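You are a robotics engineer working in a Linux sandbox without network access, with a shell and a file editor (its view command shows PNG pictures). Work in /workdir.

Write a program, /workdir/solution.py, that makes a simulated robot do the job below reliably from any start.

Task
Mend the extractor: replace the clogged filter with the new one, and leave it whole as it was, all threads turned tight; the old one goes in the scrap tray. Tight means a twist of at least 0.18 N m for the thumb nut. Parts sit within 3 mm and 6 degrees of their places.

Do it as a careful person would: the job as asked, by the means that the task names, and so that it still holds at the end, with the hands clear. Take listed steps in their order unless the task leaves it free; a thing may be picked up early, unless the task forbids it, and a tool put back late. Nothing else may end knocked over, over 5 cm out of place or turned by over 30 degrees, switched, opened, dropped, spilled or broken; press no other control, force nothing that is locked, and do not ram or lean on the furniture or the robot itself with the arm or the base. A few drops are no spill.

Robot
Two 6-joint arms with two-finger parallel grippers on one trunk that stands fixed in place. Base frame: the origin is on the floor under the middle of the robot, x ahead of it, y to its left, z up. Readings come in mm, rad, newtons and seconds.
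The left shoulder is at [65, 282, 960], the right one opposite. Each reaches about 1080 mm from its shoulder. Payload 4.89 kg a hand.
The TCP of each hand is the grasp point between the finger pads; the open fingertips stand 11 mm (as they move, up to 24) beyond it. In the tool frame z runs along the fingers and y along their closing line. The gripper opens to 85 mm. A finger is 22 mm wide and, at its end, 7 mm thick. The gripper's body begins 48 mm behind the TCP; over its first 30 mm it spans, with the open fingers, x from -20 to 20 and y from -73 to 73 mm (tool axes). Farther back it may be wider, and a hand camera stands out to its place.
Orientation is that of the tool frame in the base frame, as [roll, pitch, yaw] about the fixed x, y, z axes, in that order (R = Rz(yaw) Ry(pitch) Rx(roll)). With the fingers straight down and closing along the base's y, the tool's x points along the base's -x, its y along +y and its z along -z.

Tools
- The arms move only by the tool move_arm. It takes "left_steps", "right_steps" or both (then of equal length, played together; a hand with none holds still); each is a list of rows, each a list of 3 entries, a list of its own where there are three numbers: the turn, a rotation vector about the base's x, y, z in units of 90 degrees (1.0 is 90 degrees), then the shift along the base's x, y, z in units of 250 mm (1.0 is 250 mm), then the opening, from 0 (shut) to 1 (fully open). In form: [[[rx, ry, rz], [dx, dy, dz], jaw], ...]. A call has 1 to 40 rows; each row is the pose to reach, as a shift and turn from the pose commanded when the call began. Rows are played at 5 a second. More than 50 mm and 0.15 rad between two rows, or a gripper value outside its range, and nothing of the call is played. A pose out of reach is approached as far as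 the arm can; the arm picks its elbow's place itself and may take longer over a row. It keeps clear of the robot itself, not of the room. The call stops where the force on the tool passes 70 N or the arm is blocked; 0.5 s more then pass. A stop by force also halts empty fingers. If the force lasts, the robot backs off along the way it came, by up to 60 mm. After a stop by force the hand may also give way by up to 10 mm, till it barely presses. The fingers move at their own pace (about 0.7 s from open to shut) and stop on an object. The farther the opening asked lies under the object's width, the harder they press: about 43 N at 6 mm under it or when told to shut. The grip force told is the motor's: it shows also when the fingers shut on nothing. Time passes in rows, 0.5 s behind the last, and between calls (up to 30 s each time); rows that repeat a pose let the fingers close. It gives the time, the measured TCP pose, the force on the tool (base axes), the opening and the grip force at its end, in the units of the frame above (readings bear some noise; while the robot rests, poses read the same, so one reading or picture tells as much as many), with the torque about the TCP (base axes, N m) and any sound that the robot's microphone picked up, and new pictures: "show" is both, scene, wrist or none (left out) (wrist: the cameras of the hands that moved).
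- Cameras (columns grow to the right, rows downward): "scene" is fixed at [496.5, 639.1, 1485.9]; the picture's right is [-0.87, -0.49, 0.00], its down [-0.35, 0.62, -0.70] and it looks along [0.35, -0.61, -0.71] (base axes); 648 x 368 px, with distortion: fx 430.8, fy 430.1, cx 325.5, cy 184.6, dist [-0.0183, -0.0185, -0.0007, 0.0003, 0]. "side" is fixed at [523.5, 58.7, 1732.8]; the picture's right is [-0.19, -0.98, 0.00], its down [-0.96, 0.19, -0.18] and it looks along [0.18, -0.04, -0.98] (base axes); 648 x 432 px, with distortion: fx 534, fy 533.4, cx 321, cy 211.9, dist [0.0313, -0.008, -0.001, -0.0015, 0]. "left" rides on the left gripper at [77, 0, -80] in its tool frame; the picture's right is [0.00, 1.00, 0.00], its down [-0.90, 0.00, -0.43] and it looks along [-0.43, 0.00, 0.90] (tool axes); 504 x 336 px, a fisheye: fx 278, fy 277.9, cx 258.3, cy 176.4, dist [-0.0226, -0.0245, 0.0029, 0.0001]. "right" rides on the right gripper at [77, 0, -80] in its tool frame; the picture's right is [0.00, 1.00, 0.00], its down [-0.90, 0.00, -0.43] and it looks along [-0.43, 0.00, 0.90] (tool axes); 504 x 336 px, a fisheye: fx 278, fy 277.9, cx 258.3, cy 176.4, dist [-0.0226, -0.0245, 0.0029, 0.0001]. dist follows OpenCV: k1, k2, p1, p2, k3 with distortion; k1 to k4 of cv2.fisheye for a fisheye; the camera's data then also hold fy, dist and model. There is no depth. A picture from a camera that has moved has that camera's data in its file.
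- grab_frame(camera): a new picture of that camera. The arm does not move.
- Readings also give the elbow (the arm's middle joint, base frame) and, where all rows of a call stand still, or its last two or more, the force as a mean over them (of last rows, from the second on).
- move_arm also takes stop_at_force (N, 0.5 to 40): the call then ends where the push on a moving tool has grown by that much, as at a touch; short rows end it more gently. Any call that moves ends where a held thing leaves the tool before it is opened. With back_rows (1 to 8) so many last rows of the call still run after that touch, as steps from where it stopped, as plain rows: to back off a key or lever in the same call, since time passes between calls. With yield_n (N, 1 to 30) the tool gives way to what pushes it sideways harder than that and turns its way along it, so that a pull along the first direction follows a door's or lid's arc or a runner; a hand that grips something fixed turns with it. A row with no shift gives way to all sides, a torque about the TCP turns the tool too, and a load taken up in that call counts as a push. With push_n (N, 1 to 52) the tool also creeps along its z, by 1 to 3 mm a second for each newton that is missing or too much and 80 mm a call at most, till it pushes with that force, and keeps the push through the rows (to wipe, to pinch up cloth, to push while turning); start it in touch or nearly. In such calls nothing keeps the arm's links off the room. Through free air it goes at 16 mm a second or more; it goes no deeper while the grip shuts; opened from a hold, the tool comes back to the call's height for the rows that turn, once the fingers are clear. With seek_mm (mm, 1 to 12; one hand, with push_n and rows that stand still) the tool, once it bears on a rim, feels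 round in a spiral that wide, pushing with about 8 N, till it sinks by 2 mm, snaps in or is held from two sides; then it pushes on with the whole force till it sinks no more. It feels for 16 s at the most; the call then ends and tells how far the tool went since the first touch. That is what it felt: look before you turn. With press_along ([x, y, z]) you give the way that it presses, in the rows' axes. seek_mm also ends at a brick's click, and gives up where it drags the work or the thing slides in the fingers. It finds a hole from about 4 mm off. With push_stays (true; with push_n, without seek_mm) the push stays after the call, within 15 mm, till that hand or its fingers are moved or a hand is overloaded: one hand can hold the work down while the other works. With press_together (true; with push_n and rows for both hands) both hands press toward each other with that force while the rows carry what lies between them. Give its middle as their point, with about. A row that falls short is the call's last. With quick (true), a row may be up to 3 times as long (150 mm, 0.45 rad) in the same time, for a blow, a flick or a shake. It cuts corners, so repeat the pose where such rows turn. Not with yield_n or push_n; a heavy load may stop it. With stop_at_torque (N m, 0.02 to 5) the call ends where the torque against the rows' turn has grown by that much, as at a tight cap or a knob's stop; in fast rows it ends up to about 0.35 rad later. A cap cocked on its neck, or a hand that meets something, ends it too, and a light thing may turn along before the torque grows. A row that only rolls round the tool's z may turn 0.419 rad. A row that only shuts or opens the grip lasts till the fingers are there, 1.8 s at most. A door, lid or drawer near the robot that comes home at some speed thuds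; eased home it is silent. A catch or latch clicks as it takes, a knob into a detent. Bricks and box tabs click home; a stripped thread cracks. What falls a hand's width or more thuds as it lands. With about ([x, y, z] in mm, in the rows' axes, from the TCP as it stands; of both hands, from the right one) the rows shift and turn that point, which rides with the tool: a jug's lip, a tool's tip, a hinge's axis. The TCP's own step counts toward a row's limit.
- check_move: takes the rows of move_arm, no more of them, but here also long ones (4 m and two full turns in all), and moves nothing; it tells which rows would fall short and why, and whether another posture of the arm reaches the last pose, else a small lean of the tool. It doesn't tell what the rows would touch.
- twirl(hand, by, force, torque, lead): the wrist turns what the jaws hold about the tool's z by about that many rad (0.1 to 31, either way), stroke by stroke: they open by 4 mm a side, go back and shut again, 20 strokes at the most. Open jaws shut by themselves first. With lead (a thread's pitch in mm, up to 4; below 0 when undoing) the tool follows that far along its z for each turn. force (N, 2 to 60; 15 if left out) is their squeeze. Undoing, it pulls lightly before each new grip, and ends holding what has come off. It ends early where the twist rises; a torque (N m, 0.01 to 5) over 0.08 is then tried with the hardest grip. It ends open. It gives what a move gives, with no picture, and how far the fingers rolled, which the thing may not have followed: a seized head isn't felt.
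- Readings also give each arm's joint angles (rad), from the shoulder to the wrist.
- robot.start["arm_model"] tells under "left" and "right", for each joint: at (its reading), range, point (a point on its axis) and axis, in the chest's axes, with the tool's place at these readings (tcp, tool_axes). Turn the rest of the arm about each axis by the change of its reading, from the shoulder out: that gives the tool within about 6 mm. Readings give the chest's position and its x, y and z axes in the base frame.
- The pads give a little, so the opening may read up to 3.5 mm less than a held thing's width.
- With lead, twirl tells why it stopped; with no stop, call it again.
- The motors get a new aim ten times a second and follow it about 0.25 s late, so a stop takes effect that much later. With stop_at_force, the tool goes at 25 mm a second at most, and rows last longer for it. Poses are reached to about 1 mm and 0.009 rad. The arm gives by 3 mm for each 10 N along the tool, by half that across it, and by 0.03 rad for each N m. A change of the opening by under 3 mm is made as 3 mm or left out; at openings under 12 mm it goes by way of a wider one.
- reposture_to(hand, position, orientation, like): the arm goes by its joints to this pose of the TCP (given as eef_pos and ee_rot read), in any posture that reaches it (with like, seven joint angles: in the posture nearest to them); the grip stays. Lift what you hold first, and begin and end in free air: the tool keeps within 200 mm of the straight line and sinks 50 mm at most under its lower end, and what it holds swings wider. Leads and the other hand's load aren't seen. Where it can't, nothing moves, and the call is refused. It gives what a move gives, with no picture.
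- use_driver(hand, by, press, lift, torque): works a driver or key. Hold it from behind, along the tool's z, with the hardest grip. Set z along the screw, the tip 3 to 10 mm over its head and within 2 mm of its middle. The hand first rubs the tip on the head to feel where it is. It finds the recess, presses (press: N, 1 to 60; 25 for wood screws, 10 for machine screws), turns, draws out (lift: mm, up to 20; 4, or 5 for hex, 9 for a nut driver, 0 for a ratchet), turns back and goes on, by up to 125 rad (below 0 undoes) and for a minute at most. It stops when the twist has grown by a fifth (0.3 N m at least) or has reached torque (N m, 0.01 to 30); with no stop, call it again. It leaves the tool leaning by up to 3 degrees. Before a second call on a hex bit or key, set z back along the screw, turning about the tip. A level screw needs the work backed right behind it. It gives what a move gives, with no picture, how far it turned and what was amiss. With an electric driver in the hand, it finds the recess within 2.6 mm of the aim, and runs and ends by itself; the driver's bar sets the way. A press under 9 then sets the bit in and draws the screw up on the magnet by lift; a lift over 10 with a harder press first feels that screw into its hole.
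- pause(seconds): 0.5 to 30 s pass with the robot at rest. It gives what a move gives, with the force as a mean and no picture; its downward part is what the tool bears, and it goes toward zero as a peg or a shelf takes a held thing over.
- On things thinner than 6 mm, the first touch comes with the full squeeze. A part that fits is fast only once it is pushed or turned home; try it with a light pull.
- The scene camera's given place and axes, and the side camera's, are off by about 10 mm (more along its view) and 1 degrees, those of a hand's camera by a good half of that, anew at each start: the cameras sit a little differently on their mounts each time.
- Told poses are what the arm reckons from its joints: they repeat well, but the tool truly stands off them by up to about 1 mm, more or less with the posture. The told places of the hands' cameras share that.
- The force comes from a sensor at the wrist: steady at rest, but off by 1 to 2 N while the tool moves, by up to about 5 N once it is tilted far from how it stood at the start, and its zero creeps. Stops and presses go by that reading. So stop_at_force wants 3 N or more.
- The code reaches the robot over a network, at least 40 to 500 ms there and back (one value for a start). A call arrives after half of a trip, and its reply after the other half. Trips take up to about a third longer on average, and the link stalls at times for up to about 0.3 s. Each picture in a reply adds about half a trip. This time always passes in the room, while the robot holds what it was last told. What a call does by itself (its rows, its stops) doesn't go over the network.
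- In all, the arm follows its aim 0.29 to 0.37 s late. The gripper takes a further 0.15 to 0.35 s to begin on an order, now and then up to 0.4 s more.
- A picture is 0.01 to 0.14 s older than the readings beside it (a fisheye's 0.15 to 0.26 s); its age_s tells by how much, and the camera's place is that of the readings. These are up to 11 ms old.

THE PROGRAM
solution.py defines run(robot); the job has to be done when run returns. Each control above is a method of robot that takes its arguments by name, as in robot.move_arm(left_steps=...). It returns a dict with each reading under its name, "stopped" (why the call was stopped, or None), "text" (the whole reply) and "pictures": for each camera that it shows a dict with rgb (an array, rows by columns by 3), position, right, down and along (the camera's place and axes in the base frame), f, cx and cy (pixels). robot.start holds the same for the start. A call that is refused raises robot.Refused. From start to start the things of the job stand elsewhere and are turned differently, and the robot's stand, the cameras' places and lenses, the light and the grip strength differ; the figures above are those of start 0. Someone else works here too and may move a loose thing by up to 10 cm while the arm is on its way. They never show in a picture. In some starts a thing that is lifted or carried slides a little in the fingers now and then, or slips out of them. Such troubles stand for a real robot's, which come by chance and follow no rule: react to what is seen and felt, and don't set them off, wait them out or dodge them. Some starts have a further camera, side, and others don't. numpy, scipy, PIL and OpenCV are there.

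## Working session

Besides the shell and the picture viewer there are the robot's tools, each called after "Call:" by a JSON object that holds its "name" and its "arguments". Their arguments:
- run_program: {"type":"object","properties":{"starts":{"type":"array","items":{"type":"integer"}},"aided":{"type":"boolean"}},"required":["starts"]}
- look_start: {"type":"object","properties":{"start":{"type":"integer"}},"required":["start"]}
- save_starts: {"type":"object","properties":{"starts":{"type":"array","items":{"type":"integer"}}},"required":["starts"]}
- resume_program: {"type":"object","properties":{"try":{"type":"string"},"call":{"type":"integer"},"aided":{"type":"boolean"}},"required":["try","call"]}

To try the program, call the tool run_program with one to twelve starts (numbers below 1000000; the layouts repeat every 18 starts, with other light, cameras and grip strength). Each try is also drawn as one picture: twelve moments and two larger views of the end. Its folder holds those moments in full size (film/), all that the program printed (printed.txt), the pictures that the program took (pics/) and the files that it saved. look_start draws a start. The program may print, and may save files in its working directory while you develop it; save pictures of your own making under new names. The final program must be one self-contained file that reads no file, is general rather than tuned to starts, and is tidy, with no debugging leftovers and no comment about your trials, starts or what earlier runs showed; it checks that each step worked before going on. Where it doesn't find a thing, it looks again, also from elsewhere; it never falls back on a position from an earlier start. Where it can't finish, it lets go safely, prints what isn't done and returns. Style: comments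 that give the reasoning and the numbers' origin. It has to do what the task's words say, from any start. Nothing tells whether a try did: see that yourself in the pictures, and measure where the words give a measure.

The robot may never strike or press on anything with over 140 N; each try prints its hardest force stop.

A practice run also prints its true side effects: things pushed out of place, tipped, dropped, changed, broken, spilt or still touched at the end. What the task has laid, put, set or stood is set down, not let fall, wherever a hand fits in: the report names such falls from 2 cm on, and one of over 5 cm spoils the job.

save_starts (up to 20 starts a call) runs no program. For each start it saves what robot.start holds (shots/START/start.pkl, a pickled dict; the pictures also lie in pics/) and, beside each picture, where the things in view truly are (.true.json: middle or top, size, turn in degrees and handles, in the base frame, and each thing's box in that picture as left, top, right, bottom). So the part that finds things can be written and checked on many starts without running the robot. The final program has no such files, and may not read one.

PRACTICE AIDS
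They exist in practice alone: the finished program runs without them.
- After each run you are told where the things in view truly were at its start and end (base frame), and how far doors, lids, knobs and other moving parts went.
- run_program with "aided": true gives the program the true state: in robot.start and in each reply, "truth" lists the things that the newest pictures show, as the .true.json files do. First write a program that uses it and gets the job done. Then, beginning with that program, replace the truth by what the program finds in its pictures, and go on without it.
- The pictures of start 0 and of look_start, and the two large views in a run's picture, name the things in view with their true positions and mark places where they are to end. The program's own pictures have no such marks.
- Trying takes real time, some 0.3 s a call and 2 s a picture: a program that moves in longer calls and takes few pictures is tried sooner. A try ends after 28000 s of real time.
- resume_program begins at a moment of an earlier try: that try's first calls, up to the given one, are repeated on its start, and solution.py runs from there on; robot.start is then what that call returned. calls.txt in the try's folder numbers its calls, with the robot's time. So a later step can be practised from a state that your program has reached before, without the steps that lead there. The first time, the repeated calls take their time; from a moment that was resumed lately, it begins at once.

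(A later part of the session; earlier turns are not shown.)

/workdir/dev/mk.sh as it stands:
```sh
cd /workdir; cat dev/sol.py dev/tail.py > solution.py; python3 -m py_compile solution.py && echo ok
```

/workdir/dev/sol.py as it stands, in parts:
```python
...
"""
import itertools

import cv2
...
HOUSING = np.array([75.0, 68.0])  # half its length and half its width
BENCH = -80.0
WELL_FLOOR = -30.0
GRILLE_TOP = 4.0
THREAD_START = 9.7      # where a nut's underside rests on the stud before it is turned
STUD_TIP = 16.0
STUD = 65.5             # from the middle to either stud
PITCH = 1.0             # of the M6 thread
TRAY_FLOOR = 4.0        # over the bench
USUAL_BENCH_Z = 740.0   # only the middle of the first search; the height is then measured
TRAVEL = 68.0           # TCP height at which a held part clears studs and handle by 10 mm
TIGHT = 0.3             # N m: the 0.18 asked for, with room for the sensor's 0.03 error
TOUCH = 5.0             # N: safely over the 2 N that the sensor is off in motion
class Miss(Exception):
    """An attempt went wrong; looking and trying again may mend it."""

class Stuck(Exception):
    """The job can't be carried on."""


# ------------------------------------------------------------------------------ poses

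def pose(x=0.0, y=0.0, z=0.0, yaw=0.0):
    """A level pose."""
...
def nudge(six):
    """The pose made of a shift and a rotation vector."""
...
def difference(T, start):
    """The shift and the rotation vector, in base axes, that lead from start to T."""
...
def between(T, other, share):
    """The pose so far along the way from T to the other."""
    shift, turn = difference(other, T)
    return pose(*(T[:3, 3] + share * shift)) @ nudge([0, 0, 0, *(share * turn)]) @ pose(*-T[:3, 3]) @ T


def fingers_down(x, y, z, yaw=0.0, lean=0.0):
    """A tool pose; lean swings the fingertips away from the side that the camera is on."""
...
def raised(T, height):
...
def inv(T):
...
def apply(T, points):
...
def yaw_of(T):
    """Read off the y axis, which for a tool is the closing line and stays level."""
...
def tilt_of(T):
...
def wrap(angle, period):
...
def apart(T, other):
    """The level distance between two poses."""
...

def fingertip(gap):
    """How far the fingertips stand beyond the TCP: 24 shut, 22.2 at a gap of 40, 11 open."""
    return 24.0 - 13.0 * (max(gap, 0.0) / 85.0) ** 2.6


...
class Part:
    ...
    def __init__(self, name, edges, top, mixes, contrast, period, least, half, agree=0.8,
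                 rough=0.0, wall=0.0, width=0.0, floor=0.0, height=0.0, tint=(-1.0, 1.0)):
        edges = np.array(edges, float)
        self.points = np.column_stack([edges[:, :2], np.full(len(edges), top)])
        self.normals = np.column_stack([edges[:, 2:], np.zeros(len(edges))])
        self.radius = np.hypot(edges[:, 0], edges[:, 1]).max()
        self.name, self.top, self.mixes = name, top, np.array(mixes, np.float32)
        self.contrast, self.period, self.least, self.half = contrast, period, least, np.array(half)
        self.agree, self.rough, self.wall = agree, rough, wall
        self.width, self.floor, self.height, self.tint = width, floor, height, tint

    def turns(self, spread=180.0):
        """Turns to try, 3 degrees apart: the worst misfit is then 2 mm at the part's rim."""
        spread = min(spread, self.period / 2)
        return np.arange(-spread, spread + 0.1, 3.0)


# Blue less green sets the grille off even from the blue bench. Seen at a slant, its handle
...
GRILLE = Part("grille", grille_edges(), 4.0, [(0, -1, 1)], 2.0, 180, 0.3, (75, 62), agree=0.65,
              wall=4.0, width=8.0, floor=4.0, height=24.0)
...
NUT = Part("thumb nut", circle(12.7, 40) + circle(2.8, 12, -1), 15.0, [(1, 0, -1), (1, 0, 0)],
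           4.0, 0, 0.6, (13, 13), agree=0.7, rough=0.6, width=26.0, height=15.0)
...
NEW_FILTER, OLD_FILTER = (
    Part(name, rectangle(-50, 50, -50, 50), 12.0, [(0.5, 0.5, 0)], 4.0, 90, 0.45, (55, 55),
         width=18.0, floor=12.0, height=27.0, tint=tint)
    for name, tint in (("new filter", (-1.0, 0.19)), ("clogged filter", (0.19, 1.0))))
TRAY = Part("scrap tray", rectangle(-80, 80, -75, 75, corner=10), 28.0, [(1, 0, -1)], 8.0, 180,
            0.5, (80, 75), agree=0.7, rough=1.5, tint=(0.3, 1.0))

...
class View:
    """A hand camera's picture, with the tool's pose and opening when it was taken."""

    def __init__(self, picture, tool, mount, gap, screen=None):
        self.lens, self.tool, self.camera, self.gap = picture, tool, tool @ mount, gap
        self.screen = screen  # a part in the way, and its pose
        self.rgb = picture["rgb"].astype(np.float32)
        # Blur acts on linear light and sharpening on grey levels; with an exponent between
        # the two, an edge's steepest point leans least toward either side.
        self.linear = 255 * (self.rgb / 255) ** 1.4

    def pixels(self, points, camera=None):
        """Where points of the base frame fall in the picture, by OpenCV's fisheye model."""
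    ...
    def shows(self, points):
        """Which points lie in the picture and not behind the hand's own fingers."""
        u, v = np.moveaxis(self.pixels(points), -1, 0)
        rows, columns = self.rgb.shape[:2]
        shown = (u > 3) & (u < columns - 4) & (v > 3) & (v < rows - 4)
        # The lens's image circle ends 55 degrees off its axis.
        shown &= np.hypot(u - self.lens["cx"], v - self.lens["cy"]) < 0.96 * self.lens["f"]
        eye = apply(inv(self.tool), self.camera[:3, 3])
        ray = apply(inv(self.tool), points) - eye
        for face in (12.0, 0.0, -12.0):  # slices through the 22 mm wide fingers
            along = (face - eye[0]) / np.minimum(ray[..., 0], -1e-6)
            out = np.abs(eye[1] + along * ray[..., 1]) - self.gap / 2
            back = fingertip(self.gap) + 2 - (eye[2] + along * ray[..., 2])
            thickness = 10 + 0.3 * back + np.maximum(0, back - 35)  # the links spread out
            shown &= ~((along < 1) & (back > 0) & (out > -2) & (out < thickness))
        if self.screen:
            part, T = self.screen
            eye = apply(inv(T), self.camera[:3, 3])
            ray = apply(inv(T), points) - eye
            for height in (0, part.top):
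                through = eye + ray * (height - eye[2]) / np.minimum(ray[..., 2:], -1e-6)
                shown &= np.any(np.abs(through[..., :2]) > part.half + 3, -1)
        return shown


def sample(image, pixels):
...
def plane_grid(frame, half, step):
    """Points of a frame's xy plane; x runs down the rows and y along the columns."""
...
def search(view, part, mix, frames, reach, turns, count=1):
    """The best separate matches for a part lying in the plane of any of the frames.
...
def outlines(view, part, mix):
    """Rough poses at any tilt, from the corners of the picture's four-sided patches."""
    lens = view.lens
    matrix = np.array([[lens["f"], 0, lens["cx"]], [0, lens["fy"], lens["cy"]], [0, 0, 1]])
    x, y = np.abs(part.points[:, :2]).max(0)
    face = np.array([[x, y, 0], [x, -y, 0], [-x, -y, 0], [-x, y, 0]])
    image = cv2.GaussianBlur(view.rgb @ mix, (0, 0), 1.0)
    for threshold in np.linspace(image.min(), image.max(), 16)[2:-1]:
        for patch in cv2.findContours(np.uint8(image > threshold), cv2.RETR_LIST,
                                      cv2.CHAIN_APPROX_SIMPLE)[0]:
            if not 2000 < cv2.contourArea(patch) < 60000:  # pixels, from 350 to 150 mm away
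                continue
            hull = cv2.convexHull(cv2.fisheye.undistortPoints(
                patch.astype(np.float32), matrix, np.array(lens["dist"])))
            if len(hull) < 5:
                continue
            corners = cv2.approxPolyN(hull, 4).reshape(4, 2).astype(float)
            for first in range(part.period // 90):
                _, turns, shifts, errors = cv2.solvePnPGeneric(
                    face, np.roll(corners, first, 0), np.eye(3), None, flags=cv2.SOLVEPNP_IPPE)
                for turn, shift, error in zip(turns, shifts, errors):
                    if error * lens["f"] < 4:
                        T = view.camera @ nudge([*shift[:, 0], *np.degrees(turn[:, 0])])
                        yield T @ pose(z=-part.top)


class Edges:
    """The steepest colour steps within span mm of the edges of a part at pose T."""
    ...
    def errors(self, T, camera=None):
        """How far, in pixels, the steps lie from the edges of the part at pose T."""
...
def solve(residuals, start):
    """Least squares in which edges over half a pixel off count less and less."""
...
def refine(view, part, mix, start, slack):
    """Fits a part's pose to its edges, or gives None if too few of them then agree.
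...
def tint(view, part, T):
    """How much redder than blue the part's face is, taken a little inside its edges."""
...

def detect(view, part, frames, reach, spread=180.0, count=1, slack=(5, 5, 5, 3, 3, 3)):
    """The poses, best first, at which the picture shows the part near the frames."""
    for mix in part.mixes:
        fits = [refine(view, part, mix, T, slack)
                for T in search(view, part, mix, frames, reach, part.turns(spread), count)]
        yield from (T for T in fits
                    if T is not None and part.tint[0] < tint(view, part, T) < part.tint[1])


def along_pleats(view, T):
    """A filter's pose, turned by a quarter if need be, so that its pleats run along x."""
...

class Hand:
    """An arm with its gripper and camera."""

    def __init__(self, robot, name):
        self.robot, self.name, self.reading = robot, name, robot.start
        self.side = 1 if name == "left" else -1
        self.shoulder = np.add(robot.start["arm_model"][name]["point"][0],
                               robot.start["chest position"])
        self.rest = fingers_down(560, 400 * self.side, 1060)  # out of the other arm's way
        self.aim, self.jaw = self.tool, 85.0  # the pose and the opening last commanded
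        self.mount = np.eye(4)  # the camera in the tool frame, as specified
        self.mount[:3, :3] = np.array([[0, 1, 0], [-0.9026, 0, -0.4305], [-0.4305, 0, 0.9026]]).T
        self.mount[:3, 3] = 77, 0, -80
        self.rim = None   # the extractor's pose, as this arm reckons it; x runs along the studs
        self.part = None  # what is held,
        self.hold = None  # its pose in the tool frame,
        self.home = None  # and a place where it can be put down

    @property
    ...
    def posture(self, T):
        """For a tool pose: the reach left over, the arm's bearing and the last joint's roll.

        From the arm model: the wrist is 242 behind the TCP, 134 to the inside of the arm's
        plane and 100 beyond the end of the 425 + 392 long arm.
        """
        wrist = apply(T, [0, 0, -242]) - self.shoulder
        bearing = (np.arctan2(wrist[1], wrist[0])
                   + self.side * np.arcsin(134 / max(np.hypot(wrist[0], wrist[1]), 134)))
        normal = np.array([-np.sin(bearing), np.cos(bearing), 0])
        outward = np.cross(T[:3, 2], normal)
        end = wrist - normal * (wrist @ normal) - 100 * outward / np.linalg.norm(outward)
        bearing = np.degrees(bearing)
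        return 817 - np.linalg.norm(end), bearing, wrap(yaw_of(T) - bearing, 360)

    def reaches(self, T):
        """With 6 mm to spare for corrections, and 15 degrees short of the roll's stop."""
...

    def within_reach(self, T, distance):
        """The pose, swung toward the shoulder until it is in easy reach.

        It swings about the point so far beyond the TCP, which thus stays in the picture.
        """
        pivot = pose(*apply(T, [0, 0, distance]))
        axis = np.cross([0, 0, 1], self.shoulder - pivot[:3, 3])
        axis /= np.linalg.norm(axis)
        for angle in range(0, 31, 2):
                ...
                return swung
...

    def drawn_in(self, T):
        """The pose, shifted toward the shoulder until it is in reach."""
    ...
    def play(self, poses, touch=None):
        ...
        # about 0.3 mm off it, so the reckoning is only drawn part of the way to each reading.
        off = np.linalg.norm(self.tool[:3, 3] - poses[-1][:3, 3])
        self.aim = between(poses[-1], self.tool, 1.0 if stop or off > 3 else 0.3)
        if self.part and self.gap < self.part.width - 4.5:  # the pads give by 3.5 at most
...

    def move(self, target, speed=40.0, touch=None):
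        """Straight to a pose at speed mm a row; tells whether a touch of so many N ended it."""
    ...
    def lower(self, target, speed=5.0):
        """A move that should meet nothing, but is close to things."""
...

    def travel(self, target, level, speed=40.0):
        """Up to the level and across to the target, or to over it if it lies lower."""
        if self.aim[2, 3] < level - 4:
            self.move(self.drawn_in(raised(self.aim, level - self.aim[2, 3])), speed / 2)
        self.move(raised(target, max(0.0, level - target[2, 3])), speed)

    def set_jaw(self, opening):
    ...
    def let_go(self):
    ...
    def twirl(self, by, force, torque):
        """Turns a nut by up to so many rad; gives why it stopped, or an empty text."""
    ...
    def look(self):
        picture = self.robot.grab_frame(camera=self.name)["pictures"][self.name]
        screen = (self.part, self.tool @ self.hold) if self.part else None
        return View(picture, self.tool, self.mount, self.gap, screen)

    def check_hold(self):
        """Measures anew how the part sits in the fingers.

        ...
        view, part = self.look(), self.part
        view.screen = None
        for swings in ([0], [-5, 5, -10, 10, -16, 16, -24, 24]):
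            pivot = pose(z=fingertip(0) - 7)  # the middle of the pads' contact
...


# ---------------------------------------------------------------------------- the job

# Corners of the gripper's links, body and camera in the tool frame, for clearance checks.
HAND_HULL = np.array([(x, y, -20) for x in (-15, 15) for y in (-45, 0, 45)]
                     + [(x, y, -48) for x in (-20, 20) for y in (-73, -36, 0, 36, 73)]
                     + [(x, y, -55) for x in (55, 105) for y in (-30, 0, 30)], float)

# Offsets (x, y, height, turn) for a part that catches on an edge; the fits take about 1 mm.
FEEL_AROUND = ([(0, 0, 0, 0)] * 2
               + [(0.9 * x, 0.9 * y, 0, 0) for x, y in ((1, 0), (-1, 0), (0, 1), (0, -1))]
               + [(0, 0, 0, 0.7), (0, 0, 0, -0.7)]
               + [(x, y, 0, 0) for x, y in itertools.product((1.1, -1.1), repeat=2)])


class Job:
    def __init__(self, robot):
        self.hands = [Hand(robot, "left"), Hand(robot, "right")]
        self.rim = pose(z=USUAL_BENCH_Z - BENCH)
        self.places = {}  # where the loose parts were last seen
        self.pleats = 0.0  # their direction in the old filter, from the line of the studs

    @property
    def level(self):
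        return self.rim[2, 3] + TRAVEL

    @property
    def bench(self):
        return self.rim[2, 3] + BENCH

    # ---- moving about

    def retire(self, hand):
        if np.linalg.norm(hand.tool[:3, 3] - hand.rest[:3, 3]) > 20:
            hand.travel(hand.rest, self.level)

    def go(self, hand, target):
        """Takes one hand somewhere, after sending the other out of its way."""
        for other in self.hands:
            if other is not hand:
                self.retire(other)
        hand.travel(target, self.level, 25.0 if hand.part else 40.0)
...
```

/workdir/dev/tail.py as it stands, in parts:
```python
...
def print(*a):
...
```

View /workdir/dev/g.png

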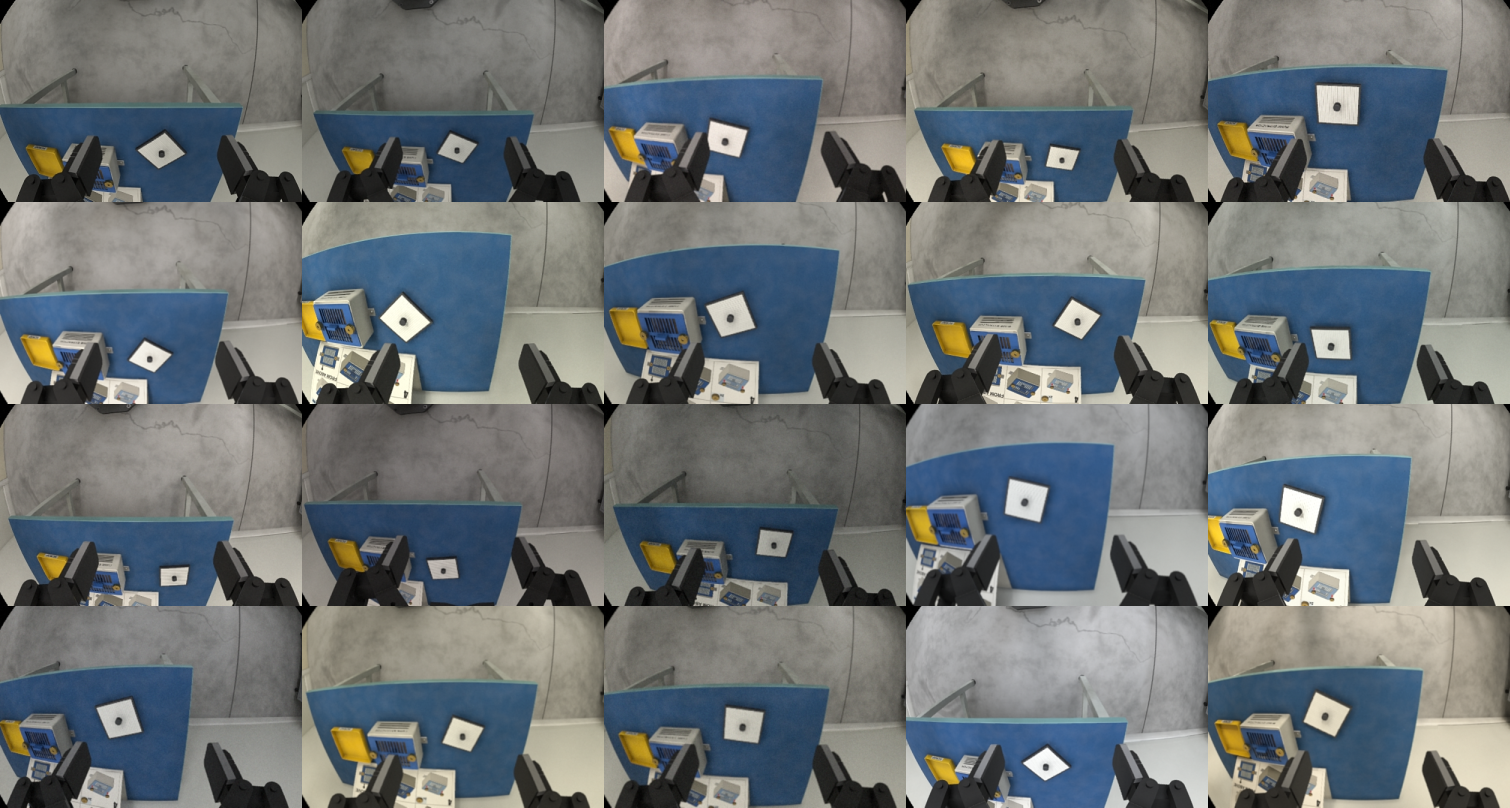

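```bash
cd /workdir; python3 - <<'E'
s=open('dev/sol.py').read()
def rep(a,b):
    global s
    assert s.count(a)==1,(s.count(a),a)
    s=s.replace(a,b)
rep('''TRAVEL = 68.0           # TCP height at which a held part clears studs and handle by 10 mm
''','''CLEARANCE = 30.0        # whatever travels passes 6 mm over the grille's handle
CLOSE = 160.0           # from this height the picture holds any part whole, clear of the fingers
''')
rep('''

class Stuck(Exception):
    """The job can't be carried on."""
''','')
rep('''    shift, turn = difference(other, T)
    return pose(*(T[:3, 3] + share * shift)) @ nudge([0, 0, 0, *(share * turn)]) @ pose(*-T[:3, 3]) @ T
''','''    shift, turn = difference(other, T)
    moved = nudge([0, 0, 0, *(share * turn)]) @ T
    moved[:3, 3] = T[:3, 3] + share * shift
    return moved
''')
rep('''def fingertip(gap):''','''def distance(T, other):
    return np.linalg.norm(T[:3, 3] - other[:3, 3])


def fingertip(gap):''')
rep('''        self.width, self.floor, self.height, self.tint = width, floor, height, tint
''','''        self.width, self.floor, self.height, self.tint = width, floor, height, tint
        self.hull = np.array([*itertools.product((-half[0], half[0]), (-half[1], half[1]), (0, top)),
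                              (0, 0, height)])

    def alike(self, T):
        """The poses at which the part looks as it does at T."""
        return [T @ pose(yaw=turn) for turn in range(0, 360, self.period or 30)]
''')
rep('''(("new filter", (-1.0, 0.19)), ("clogged filter", (0.19, 1.0))))''','''(("new filter", (-1.0, 0.15)), ("clogged filter", (0.15, 0.55))))''')
rep('''            0.5, (80, 75), agree=0.7, rough=1.5, tint=(0.3, 1.0))''','''            0.4, (80, 75), agree=0.55, rough=1.5, tint=(0.55, 1.0))''')
rep('''    for threshold in np.linspace(image.min(), image.max(), 16)[2:-1]:''','''    for threshold in np.linspace(image.max(), image.min(), 28)[2:-2]:''')
rep('''def detect(view, part, frames, reach, spread=180.0, count=1, slack=(5, 5, 5, 3, 3, 3)):
    """The poses, best first, at which the picture shows the part near the frames."""
    for mix in part.mixes:
        fits = [refine(view, part, mix, T, slack)
                for T in search(view, part, mix, frames, reach, part.turns(spread), count)]
        yield from (T for T in fits
                    if T is not None and part.tint[0] < tint(view, part, T) < part.tint[1])
''','''def verified(view, part, mix, guesses, slack=(5, 5, 5, 3, 3, 3)):
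    """The fitted poses of those guesses whose edges and colour are the part's."""
    for guess in guesses:
        T = refine(view, part, mix, guess, slack)
        if T is not None and part.tint[0] < tint(view, part, T) < part.tint[1]:
            yield T


def detect(view, part, frames, reach, spread=180.0, count=1, slack=(5, 5, 5, 3, 3, 3)):
    """The poses, best first, at which the picture shows the part near the frames."""
    for mix in part.mixes:
        guesses = search(view, part, mix, frames, reach, part.turns(spread), count)
        yield from verified(view, part, mix, guesses, slack)
''')
rep('''class Hand:
    """An arm with''','''# Corners of the fingertips, links, body and camera in the tool frame. All but the first
# include 6 mm of margin.
HAND_HULL = np.array([*itertools.product((-11, 11), (-25, 25), [24]),
                      *itertools.product((-15, 15), (-45, 0, 45), [-14]),
                      *itertools.product((-20, 20), (-73, -36, 0, 36, 73), [-42]),
                      *itertools.product((55, 105), (-30, 0, 30), [-49])], float)


class Hand:
    """An arm with''')
rep('''        self.part = None  # what is held,
        self.hold = None  # its pose in the tool frame,
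        self.home = None  # and a place where it can be put down
''','''        self.part = None  # what is held
        self.hold = None  # and its pose in the tool frame
''')
rep('''        end = wrist - normal * (wrist @ normal) - 100 * outward / np.linalg.norm(outward)
        bearing = np.degrees(bearing)
        return 817 - np.linalg.norm(end), bearing, wrap(yaw_of(T) - bearing, 360)
''','''        end = wrist - normal * (wrist @ normal) - 100 * outward / np.linalg.norm(outward)
        roll = np.arctan2(-T[:3, 1] @ outward, -T[:3, 0] @ outward)
        return 817 - np.linalg.norm(end), np.degrees(bearing), np.degrees(roll)
''')
rep('''    def within_reach(self, T, distance):''','''    def within_reach(self, T, ahead):''')
rep('''apply(T, [0, 0, distance]))''','''apply(T, [0, 0, ahead]))''')
rep('''        off = np.linalg.norm(self.tool[:3, 3] - poses[-1][:3, 3])
''','''        off = distance(self.tool, poses[-1])
''')
rep('''    def travel(self, target, level, speed=40.0):
        """Up to the level and across to the target, or to over it if it lies lower."""
        if self.aim[2, 3] < level - 4:
            self.move(self.drawn_in(raised(self.aim, level - self.aim[2, 3])), speed / 2)
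        self.move(raised(target, max(0.0, level - target[2, 3])), speed)
''','''    def lifted(self, T, level):
        """The pose, raised until neither the hand nor what it holds hangs below the level."""
        hull = np.vstack([HAND_HULL, apply(self.hold, self.part.hull)]) if self.part else HAND_HULL
        return self.drawn_in(raised(T, max(0.0, level - apply(T, hull)[:, 2].min())))

    def rise(self, level):
        if self.lifted(self.aim, level)[2, 3] > self.aim[2, 3] + 3:
            self.move(self.lifted(self.aim, level), 15.0)

    def travel(self, target, level):
        """Up to the level and across to the target, or to over it if it lies lower."""
        self.rise(level)
        self.move(self.lifted(target, level), 25.0 if self.part else 40.0)
''')
rep('''        picture = self.robot.grab_frame(camera=self.name)["pictures"][self.name]
        screen = (self.part, self.tool @ self.hold) if self.part else None
        return View(picture, self.tool, self.mount, self.gap, screen)
''','''        picture = self.robot.grab_frame(camera=self.name)["pictures"][self.name]
        return View(picture, self.tool, self.mount, self.gap)
''')
rep('''        view.screen = None
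''','')
rep('''gap, screen=None):''','''gap):''')
rep('''        self.screen = screen  # a part in the way, and its pose
''','')
a=s.index('        if self.screen:'); b=s.index('        return shown\n')
s=s[:a]+s[b:]
a=s.index('# ---------------------------------------------------------------------------- the job')
s=s[:a]+'''# ---------------------------------------------------------------------------- the job

# Offsets (x, y, height, turn) for a part that catches on an edge; the fits take about 1 mm.
FEEL_AROUND = ([(0, 0, 0, 0)] * 2
               + [(0.9 * x, 0.9 * y, 0, 0) for x, y in ((1, 0), (-1, 0), (0, 1), (0, -1))]
               + [(0, 0, 0, 0.7), (0, 0, 0, -0.7)]
               + [(x, y, 0, 0) for x, y in itertools.product((1.1, -1.1), repeat=2)])


class Job:
    def __init__(self, robot):
        self.troubles = (Miss, robot.Refused)
        self.hands = [Hand(robot, "left"), Hand(robot, "right")]
        self.rim = pose(z=USUAL_BENCH_Z - BENCH)
        self.places = {}   # where each part was last seen or put,
        self.homes = {}    # and where it can be put aside; of the nuts, the one in work
        self.parked = {}   # the other nuts on the bench, by the end that they belong to
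        self.blocked = []  # tool poses on the way to which the fingers met something
        self.pleats = 0.0  # their direction in the old filter, from the line of the studs

    @property
    def level(self):
        return self.rim[2, 3] + CLEARANCE

    @property
    def bench(self):
        return self.rim[2, 3] + BENCH

    # ---- moving about

    def retire(self, hand):
        if distance(hand.tool, hand.rest) > 20:
            hand.travel(hand.rest, self.level)

    def go(self, hand, target, level=-np.inf):
        """Takes one hand somewhere, after sending the other out of its way."""
        for other in self.hands:
            if other is not hand:
                self.retire(other)
        hand.travel(target, max(level, self.level))

    def handiest(self, T):
        """The hand with the most reach to spare over a place."""
        return max(self.hands, key=lambda hand: hand.posture(fingers_down(*T[:3, 3]))[0])

    def look_from(self, hand, over, height, yaw=0.0):
        """A picture with the fingers wide open and the TCP so high over a place."""
        hand.jaw = 85.0
        self.go(hand, hand.within_reach(raised(fingers_down(*over[:3, 3], yaw), height), height))
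        return hand.look()

    def clear(self, tool):
        """Whether the hand at that pose keeps off the housing's walls and the bench."""
        hull = apply(inv(self.rim) @ tool, HAND_HULL)
        out = np.abs(hull[:, :2])
        over_wall = np.all(out < HOUSING + 6, 1) & np.any(out > 50, 1)
        return np.all(hull[:, 2] > np.where(over_wall, 0.0, BENCH - 4))

    # ---- finding the extractor

    def find_extractor(self):
        """Two nuts with the grille between them; their spacing in the picture gives the height."""
        plane = USUAL_BENCH_Z - BENCH + GRILLE_TOP
        for x, y in ((720, 0), (720, 220), (720, -220), (600, 0), (820, 120), (820, -120)):
            over = pose(x, y, plane)
            view = self.look_from(self.handiest(over), over, 180)
            eye = view.camera[:3, 3]
            nuts = [nut for mix in NUT.mixes
                    for nut in search(view, NUT, mix, [over @ pose(80)], 330, [0], count=10)]
            for pair in itertools.combinations(nuts, 2):
                a, b = (apply(nut, [0, 0, NUT.top]) for nut in pair)
                scale = 2 * STUD / max(np.linalg.norm(a - b), 1.0)
                if not 0.7 < scale < 1.3:
                    continue
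                middle = eye + scale * ((a + b) / 2 - eye) - [0, 0, NUT.top + GRILLE_TOP]
                guess = pose(*middle, np.degrees(np.arctan2(*(a - b)[1::-1])) % 180)
                for T in detect(view, GRILLE, [raised(guess, h) for h in (-6, 0, 6)], 8, spread=3):
                    self.rim = pose(*T[:3, 3], yaw_of(T))
                    self.feel_grille(self.handiest(self.rim))
                    return
        raise Miss("the extractor isn't to be seen")

    def feel_grille(self, hand):
        """Finds the rim's true height by a touch of the fingertips on the grille."""
        hand.jaw = 64.0  # 14 mm clear of the handle, and as much of the nuts
        top = fingers_down(*self.rim[:3, 3], yaw_of(self.rim) - 90)
        top = raised(top, GRILLE_TOP + fingertip(hand.jaw))
        self.go(hand, raised(top, 45))
        hand.lower(raised(top, 22))  # the uncalibrated camera may be 15 mm out
        if not hand.move(raised(top, -22), 1.0, TOUCH):
            raise Miss("the fingers didn't feel the grille")
        self.rim[2, 3] = hand.tool[2, 3] - fingertip(hand.gap) - GRILLE_TOP

    def calibrate(self, hand):
        """Fits the camera's mount and the extractor's pose to several views of the grille.

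        Rolling the tool reveals the camera's place across the tool's axis, and shifting it
        the camera's own roll. Its place along that axis follows from the grille's height.
        """
        sights = []
        for x, y, height, yaw in ((0, 0, 130, 0), (0, 65, 70, -85), (0, 65, 70, 0), (40, 0, 70, 0),
                                  (0, -65, 70, 0), (0, -65, 70, 85)):
            view = self.look_from(hand, pose(x, y) @ self.rim, height, yaw)
            frames = [raised(self.rim, h) for h in range(-21, 22, 3)]
            sights += [Edges(view, GRILLE, GRILLE.mixes[0], T, 1.0)
                       for T in detect(view, GRILLE, frames, 25, spread=3)]
        if len(sights) < 5:
            raise Miss(f"the {hand.name} camera saw the grille in only {len(sights)} views")

        def unpack(x):
            return hand.mount @ nudge(x[:6]), self.rim @ pose(x[6], x[7], 0, x[8])

        def residuals(x):  # x[9] is the glow; the mount is told to about 8 mm and 1 degree
            mount, rim = unpack(x)
            return np.concatenate([edges.errors(rim, edges.view.tool @ mount) + x[9]
                                   for edges in sights] + [x[:6] / [8, 8, 8, 1, 1, 1]])

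        x = solve(residuals, least_squares(residuals, np.zeros(10)).x)
        if np.median(np.abs(residuals(x))) > 0.6:  # pixels; a sound fit leaves about 0.2
            raise Miss(f"the {hand.name} camera's views don't agree")
        hand.mount, hand.rim = unpack(x)
        self.rim = hand.rim

    # ---- finding loose parts and room for them

    def sightings(self, view, part, near, reach):
        """The poses at which the view shows a loose part: level ones first, then any."""
        def level_at(*heights):
            frames = [pose(*near[:2, 3], height, yaw_of(near)) for height in heights]
            return detect(view, part, frames, reach, count=5 if part is NUT else 2)

        found = [level_at(near[2, 3], self.bench)]
        if part is not TRAY:  # a part that has slipped may lie on anything and at any tilt
            if part is not NUT:
                mix = part.mixes[0]
                found.append(verified(view, part, mix, outlines(view, part, mix)))
            found.append(level_at(*(self.bench + np.arange(10, 101, 10))))
        told = list(self.parked.values()) if part is NUT else []
        for T in itertools.chain(*found):
            # What seems to lie beyond the extractor is a picture on the leaflet.
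            x, _, z = T[:3, 3] - self.rim[:3, 3]
            if (x < 120 and BENCH - 15 < z < 60 and tilt_of(T) < 75
                    and apart(T, near) < 1.5 * reach and not (part is NUT and self.on_stud(T))
                    and all(apart(T, other) > 15 for other in told)):
                told.append(T)
                yield T

    def on_stud(self, T):
        x, y, z = apply(inv(self.rim) @ T, [0, 0, NUT.top])
        return np.hypot(abs(x) - STUD, y) < 5 and z > 0

    def in_well(self, T):
        return distance(T, raised(self.rim, WELL_FLOOR)) < 4

    def find(self, part):
        """Looks for a part where it was last, then all over the bench from several sides.

        What is seen from afar counts only once it has been seen from right above, too.
        """
        spots = [(pose(x, y, BENCH) @ self.rim, 230, yaw) for x, y, yaw in (
            (-110, 0, 0), (-60, 200, -30), (-60, -200, 30), (30, 120, -90), (30, -120, 90),
            (-60, 330, 0), (-60, -330, 0))]
        if part in self.places:
            spots.insert(0, (self.places[part], CLOSE, 0))
        for over, height, yaw in spots:
            view = self.look_from(self.handiest(over), over, height, yaw)
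            for T in self.sightings(view, part, over, 1.3 * height):
                if height > CLOSE or distance(T, over) > 20:
                    view = self.look_from(self.handiest(T), T, CLOSE, yaw)
                    T = next(self.sightings(view, part, T, 25), None)
                if T is not None:
                    self.places[part] = T
                    return T, view
        raise Miss(f"the {part.name} isn't to be seen")

    def find_room(self, hand, stud=None):
        """Chooses bare bench for the grille and, beside that, for the nut of a stud."""
        view = self.look_from(hand, pose(-130) @ self.rim, 200)
        step = 3.0
        grid = plane_grid(self.rim @ pose(z=BENCH), (420, 260), step)
        red, _, blue = np.moveaxis(sample(cv2.blur(view.rgb, (3, 3)), view.pixels(grid)), -1, 0)
        bare = view.shows(grid) & (blue - red > 0.17 * (blue + red))  # grey gives under 0.05
        # The grille is blue too: rule out what is seen through the plane of its top.
        eye = view.camera[:3, 3]
        through = eye + (grid - eye) * (eye[2] - self.rim[2, 3]) / (eye[2] - self.bench)
        bare &= np.any(np.abs(apply(inv(self.rim), through)[..., :2]) > HOUSING + 5, -1)
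        bare = bare.astype(np.uint8)

        def allot(part, half, margin, near, usable):
            """The nearest usable place of that half size, with up to margin mm around it."""
            size = 2 * np.ceil(np.array(half) / step).astype(int) + 1
            fits = cv2.erode(bare, np.ones(size, np.uint8), borderValue=0)
            spare = cv2.distanceTransform(fits, cv2.DIST_L2, 3) * step
            cost = np.linalg.norm(grid - near[:3, 3], axis=-1) - 12 * np.minimum(spare, margin)
            for i, j in np.argwhere(fits)[np.argsort(cost[fits > 0])][::5]:
                place = pose(*grid[i, j], yaw_of(self.rim))
                if usable(place):
                    di, dj = size // 2 + 3
                    bare[max(i - di, 0):i + di + 1, max(j - dj, 0):j + dj + 1] = 0
                    self.homes[part] = place
                    break
            if part not in self.homes:
                raise Miss(f"there is no room for the {part.name} on the bench")

        def upright(place):
            tool = fingers_down(*place[:2, 3], self.bench + NUT_HOLD)
            return self.clear(tool) and hand.reaches(raised(tool, CLEARANCE - BENCH))

        allot(GRILLE, GRILLE.half + 3, 14, self.rim, lambda T: self.plan(GRILLE, self.rim, [T]))
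        if stud is not None:  # the room of the open fingers, well away from the bench's edge
            allot(NUT, (32, 32), 30, stud, upright)

    # ---- gripping, carrying and putting down

    def plan(self, part, start, goals):
        """The easiest (hand, grip, goal) that takes a part from start to one of the goals.

        A grip is the tool's pose in the part's frame; leaning it adds reach and keeps the
        gripper's body off the housing. The grille's handle is flat; the others are round.
        """
        def cost(hand, T, tool):
            """Upright, with reach and roll to spare, closing on a level line, and not barred."""
            lift = max(0.0, self.level - apply(T, part.hull)[:, 2].min())
            if not (hand.reaches(raised(tool, lift)) and self.clear(tool)):
                return np.inf
            spare, _, roll = hand.posture(tool)
            barred = sum(distance(tool, other) < 20 and abs(tool[:3, 1] @ other[:3, 1]) > 0.8
                         for other in self.blocked)
            return (4 * (180 - tilt_of(tool)) + 0.2 * abs(roll) - 0.5 * min(spare, 60)
                    + 60 * abs(tool[2, 1]) + 300 * barred)

        options = []
        for hand, lean, yaw in itertools.product(self.hands, range(0, 31, 5),
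                                                 range(0, 360, 180 if part is GRILLE else 15)):
            # The lower corner of the 22 mm wide fingertips stays 1.5 mm over the floor.
            tips = part.floor + 1.5 + 11 * np.sin(np.radians(lean))
            grip = fingers_down(0, 0, tips, yaw, lean) @ pose(z=-fingertip(0))
            taking = lean + cost(hand, start, start @ grip)
            if taking < np.inf:
                options += [(taking + cost(hand, goal, goal @ grip), hand, grip, goal)
                            for goal in goals]
        best = min(options, key=lambda option: option[0], default=[np.inf])
        return best[1:] if best[0] < np.inf else None

    def confirm(self, hand, part, T):
        """A closer look at a part that should be at T."""
        view = hand.look()
        fits = detect(view, part, [T], 14, 6)
        if part is NUT and self.on_bench(T):  # it is too small to show height and tilt well
            flat = pose(*T[:2, 3], self.bench, yaw_of(T))
            fits = itertools.chain(detect(view, part, [flat], 14, slack=(5, 5, 0.1, 0, 0, 0)), fits)
        for fit in fits:
            return fit
        raise Miss(f"the {part.name} is no longer where it was seen")

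    def on_bench(self, T):
        return abs(T[2, 3] - self.bench) < 8 and tilt_of(T) < 12

    def pick(self, part, T, goals):
        """Grips and lifts a part seen at T; gives the hand and the goal that suits its grip."""
        plan = self.plan(part, T, goals)
        if not plan:
            raise Miss(f"the {part.name} is out of reach")
        hand, grip, goal = plan
        hover = part.height - part.floor + 12

        def over(height):
            return T @ pose(z=height) @ grip

        hand.jaw = part.width + 18
        self.go(hand, over(hover), apply(T, part.hull)[:, 2].max() + 8)
        # It is looked at again on the way down, for someone may have moved it meanwhile.
        T = self.confirm(hand, part, T)
        for height in () if self.in_well(T) else (hover + 30, hover):  # the rim would hide it
            if hand.aim[2, 3] > over(height)[2, 3] + 5:
                hand.lower(over(height))
                T = self.confirm(hand, part, T)
        self.places[part] = T
        hand.lower(over(hover - 6))
        if hand.move(over(0), 3.0, TOUCH):
            if distance(hand.tool, over(0)) > 5:
                self.blocked.append(over(0))
                raise Miss(f"the fingers met something on their way to the {part.name}")
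            hand.move(hand.aim @ pose(z=-2.5))
        hand.set_jaw(0.0)
        if abs(hand.gap - part.width) > 3.5:
            self.blocked.append(over(0))
            hand.set_jaw(part.width + 18)
            raise Miss(f"the fingers didn't get hold of the {part.name}")
        hand.part, hand.hold = part, inv(hand.tool) @ T
        if hand.move(hand.lifted(hand.aim, self.level), 5.0, 25):  # none weighs over 2 N
            self.set_down(hand)
            raise Miss(f"the {part.name} doesn't lift off")
        return hand, goal

    def put(self, hand, goal, depth=0.0):
        """Carries the held part over its goal, lowers it by touch and lets go.

        depth is how far it has to slide down into a close fit.
        """
        part = hand.part
        self.go(hand, goal @ inv(hand.hold))
        self.places[part] = goal
        for offset in FEEL_AROUND if depth else FEEL_AROUND[:2]:
            # It may slide in the fingers at any time, so they are checked at each height.
            for height in (depth + 12, depth + 4) if depth else (12,):
                hand.check_hold()
                target = goal @ pose(*offset) @ inv(hand.hold)
                hand.lower(raised(target, height))
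            touched = hand.move(raised(target, -6), 1.5, TOUCH)
            # A nut that has caught on the stud's chamfer stands 3.5 mm high or more.
            if touched and hand.tool[2, 3] - target[2, 3] < (2.2 if depth else 4):
                hand.let_go()
                return
            hand.move(raised(target, depth + 14), 8)
        raise Miss(f"the {part.name} doesn't go down into its place")

    def lies_at(self, hand, part, goal, tolerance):
        """Looks whether a part that has been let go lies at its goal."""
        for yaw in (0, 60):
            for T in detect(self.look_from(hand, goal, 110, yaw), part, [goal], 14, 6):
                if distance(T, goal) < tolerance and tilt_of(T) < (12 if part is NUT else 2.5):
                    return
        raise Miss(f"the {part.name} doesn't lie in its place")

    def bring(self, part, T, goals, tolerance, depth=0.0):
        """Takes a part from T to the handiest of the goals."""
        hand, goal = self.pick(part, T, goals)
        if depth:  # a close fit goes by where this very arm reckons the extractor to be
            goal = hand.rim @ inv(self.rim) @ goal
        self.put(hand, goal, depth)
        self.lies_at(hand, part, goal, tolerance)

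    # ---- mending what went wrong

    def set_down(self, hand):
        """Lowers what is held until it touches, and lets go."""
        hand.move(raised(hand.aim, self.bench - hand.aim[2, 3]), 3.0, TOUCH)
        self.places[hand.part] = hand.tool @ hand.hold
        hand.let_go()

    def recover(self):
        """Leaves both hands empty and high enough to pass over any fallen part."""
        for hand in self.hands:
            with contextlib.suppress(*self.troubles):
                if hand.part:
                    tools = [T @ inv(hand.hold) for T in hand.part.alike(self.homes[hand.part])]
                    self.go(hand, min(tools, key=lambda tool: abs(hand.posture(tool)[2])))
            with contextlib.suppress(*self.troubles):
                if hand.part:
                    self.set_down(hand)
            with contextlib.suppress(*self.troubles):
                if hand.gap < 30:
                    hand.set_jaw(hand.gap + 12)
                hand.rise(self.level + 30)

    def persist(self, attempt, *arguments):
        """Whether the step has been done; each attempt starts from what is to be seen."""
        for _ in range(6):
            try:
                attempt(*arguments)
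                return True
            except self.troubles as trouble:
                print(f"  setback: {trouble}")
                self.recover()
        return False

    # ---- the thumb nuts

    def stud(self, end, hand=None, height=GRILLE_TOP):
        return (hand.rim if hand else self.rim) @ pose(end * STUD, 0, height)

    def nut_height(self, hand, end):
        """How far over the grille the nut on a stud stands; None if there is none."""
        seat = self.stud(end, hand)
        hand.jaw = NUT.width + 14
        for yaw in (0, 60):
            self.go(hand, raised(fingers_down(*seat[:3, 3], yaw), 64))
            view = hand.look()
            # The stud fixes its place, so the slanting view tells its height.
            for mix in NUT.mixes:
                for T in search(view, NUT, mix, [raised(seat, h) for h in (0, 4, 8, 12)], 1, [0]):
                    fit = refine(view, NUT, mix, pose(*seat[:2, 3], T[2, 3]), (0.1, 0.1, 5, 0, 0, 0))
                    if fit is not None:
                        return fit[2, 3] - seat[2, 3]
        return None

    def straddle(self, hand, end, height):
        """Stands the open fingers upright around the stud, their tips height over the grille."""
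        seat = self.stud(end, hand)
        target = fingers_down(*seat[:2, 3], seat[2, 3] + fingertip(0) + height, yaw_of(hand.aim))
        if not hand.reaches(target):  # twirl may have left the roll near its stop
            target = target @ pose(yaw=20 * np.sign(hand.posture(target)[2]))
        hand.lower(target)

    def unscrew(self, hand, end, height):
        """Turns the nut, which stands so high, off its stud and ends holding it."""
        seat = self.stud(end, hand)
        for _ in range(8):  # a call gives two turns or more, and the thread has seven
            self.straddle(hand, end, height + 1.5)
            stop = hand.twirl(-31, 40, 1.0)
            if hand.gap < NUT.width + 3:
                hand.part, hand.jaw = NUT, 0.0
                nut = pose(*apply(hand.tool, [0, 0, NUT_HOLD]), yaw_of(hand.tool))
                hand.hold = inv(hand.tool) @ nut
                if not hand.move(raised(hand.aim, 14), 3.0, 10):
                    return
                hand.let_go()  # the thread still holds it
            elif stop:
                raise Miss(f"the thumb nut doesn't turn: {stop}")
            tips = hand.tool[2, 3] - fingertip(0) - seat[2, 3]
            height = min(tips - 1.5, THREAD_START - GRILLE_TOP)
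        raise Miss("the thumb nut doesn't come off")

    def take_off_nut(self, end):
        hand = self.handiest(self.stud(end))
        self.find_room(hand, self.stud(end))
        home = self.homes[NUT]
        self.places.setdefault(NUT, self.stud(end))
        height = self.nut_height(hand, end)
        if height is None:  # it has slipped out of the fingers
            self.bring(NUT, self.find(NUT)[0], NUT.alike(home), 12)
        else:
            self.unscrew(hand, end, height if height > 2 else 0.0)
            self.put(hand, fingers_down(*home[:2, 3], self.bench + NUT_HOLD) @ hand.hold)
            self.lies_at(hand, NUT, home, 12)
        self.parked[end] = self.places.pop(NUT)

    def fit_nut(self, end):
        if end in self.parked:
            self.places[NUT] = self.homes[NUT] = self.parked.pop(end)
        hand = self.handiest(self.stud(end))
        if self.nut_height(hand, end) is None:
            T, _ = self.find(NUT)
            if not self.on_bench(T):  # only from there is it gripped squarely enough
                self.bring(NUT, T, NUT.alike(self.homes[NUT]), 12)
                T, _ = self.find(NUT)
            carrier, goal = self.pick(NUT, T, NUT.alike(self.stud(end, None, THREAD_START)))
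            self.put(carrier, carrier.rim @ inv(self.rim) @ goal, STUD_TIP - THREAD_START)
            if self.nut_height(hand, end) is None:
                raise Miss("the thumb nut doesn't sit on its stud")
        for _ in range(5):  # a call gives two turns or more, and six are needed
            # From 4.5 mm up the tips can follow the thread for a call and not rub the grille.
            self.straddle(hand, end, 4.5)
            tight = "torque" in hand.twirl(31, 20, TIGHT)
            if tight:
                break
        height = self.nut_height(hand, end)
        if height is None:
            raise Miss("the thumb nut has left its stud")
        if height > 1.5:  # it has been started askew, or its thread hasn't caught
            self.unscrew(hand, end, height)
            raise Miss("the thumb nut didn't run down to the grille")
        if not tight:
            raise Miss("the thumb nut isn't tight yet")

    # ---- the grille and the filters

    def take_off_grille(self):
        self.find_room(self.handiest(self.rim))
        self.places.setdefault(GRILLE, self.rim)
        self.bring(GRILLE, self.find_grille(), [self.homes[GRILLE]], 10)

    def fit_grille(self):
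        self.bring(GRILLE, self.find_grille(), [self.rim], 2.0, STUD_TIP)

    def find_grille(self):
        """Either way round would fit; it is kept the way it came off."""
        T, _ = self.find(GRILLE)
        return max(GRILLE.alike(T), key=lambda T: T[:3, 0] @ self.rim[:3, 0])

    def scrap_old_filter(self):
        tray, _ = self.find(TRAY)
        floor = self.homes[OLD_FILTER] = pose(*tray[:2, 3], self.bench + TRAY_FLOOR, yaw_of(tray))
        self.places.setdefault(OLD_FILTER, raised(self.rim, WELL_FLOOR))
        T, view = self.find(OLD_FILTER)
        if self.in_well(T):
            self.pleats = 90 * round((yaw_of(along_pleats(view, T)) - yaw_of(self.rim)) / 90)
        self.bring(OLD_FILTER, T, OLD_FILTER.alike(floor), 5)

    def fit_new_filter(self):
        T, view = self.find(NEW_FILTER)
        self.homes.setdefault(NEW_FILTER, T)
        goals = [self.rim @ pose(0, 0, WELL_FLOOR, self.pleats + turn) for turn in (0, 180)]
        self.bring(NEW_FILTER, along_pleats(view, T), goals, 2.5, -WELL_FLOOR)

    def leave(self):
        for hand in self.hands:
            self.retire(hand)


def run(robot):
    job = Job(robot)
    steps = [("find the extractor", job.find_extractor),
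             *((f"calibrate the {hand.name} camera", job.calibrate, hand) for hand in job.hands),
             ("take off the first thumb nut", job.take_off_nut, 1),
             ("take off the second thumb nut", job.take_off_nut, -1),
             ("take off the grille", job.take_off_grille),
             ("put the clogged filter in the scrap tray", job.scrap_old_filter),
             ("fit the new filter", job.fit_new_filter),
             ("fit the grille", job.fit_grille),
             ("fit and tighten the first thumb nut", job.fit_nut, 1),
             ("fit and tighten the second thumb nut", job.fit_nut, -1)]
    while steps and job.persist(*steps[0][1:]):
        print(f"done: {steps.pop(0)[0]}")
    for name, *_ in steps:
        print(f"NOT done: {name}")
    if not job.persist(job.leave):
        print("NOT done: take the hands clear")
'''
rep('import itertools\n','import contextlib\nimport itertools\n')
rep('''PITCH = 1.0 ''','''NUT_HOLD = 25.5         # from the TCP to the underside of a nut in the fingers
PITCH = 1.0 ''')
open('dev/sol.py','w').write(s)
E
python3 -m py_compile dev/sol.py; python3 -m pyflakes dev/sol.py 2>&1 | head; wc -l dev/sol.py
```

```text
python3.13: No module named pyflakes
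1094 dev/sol.py
```

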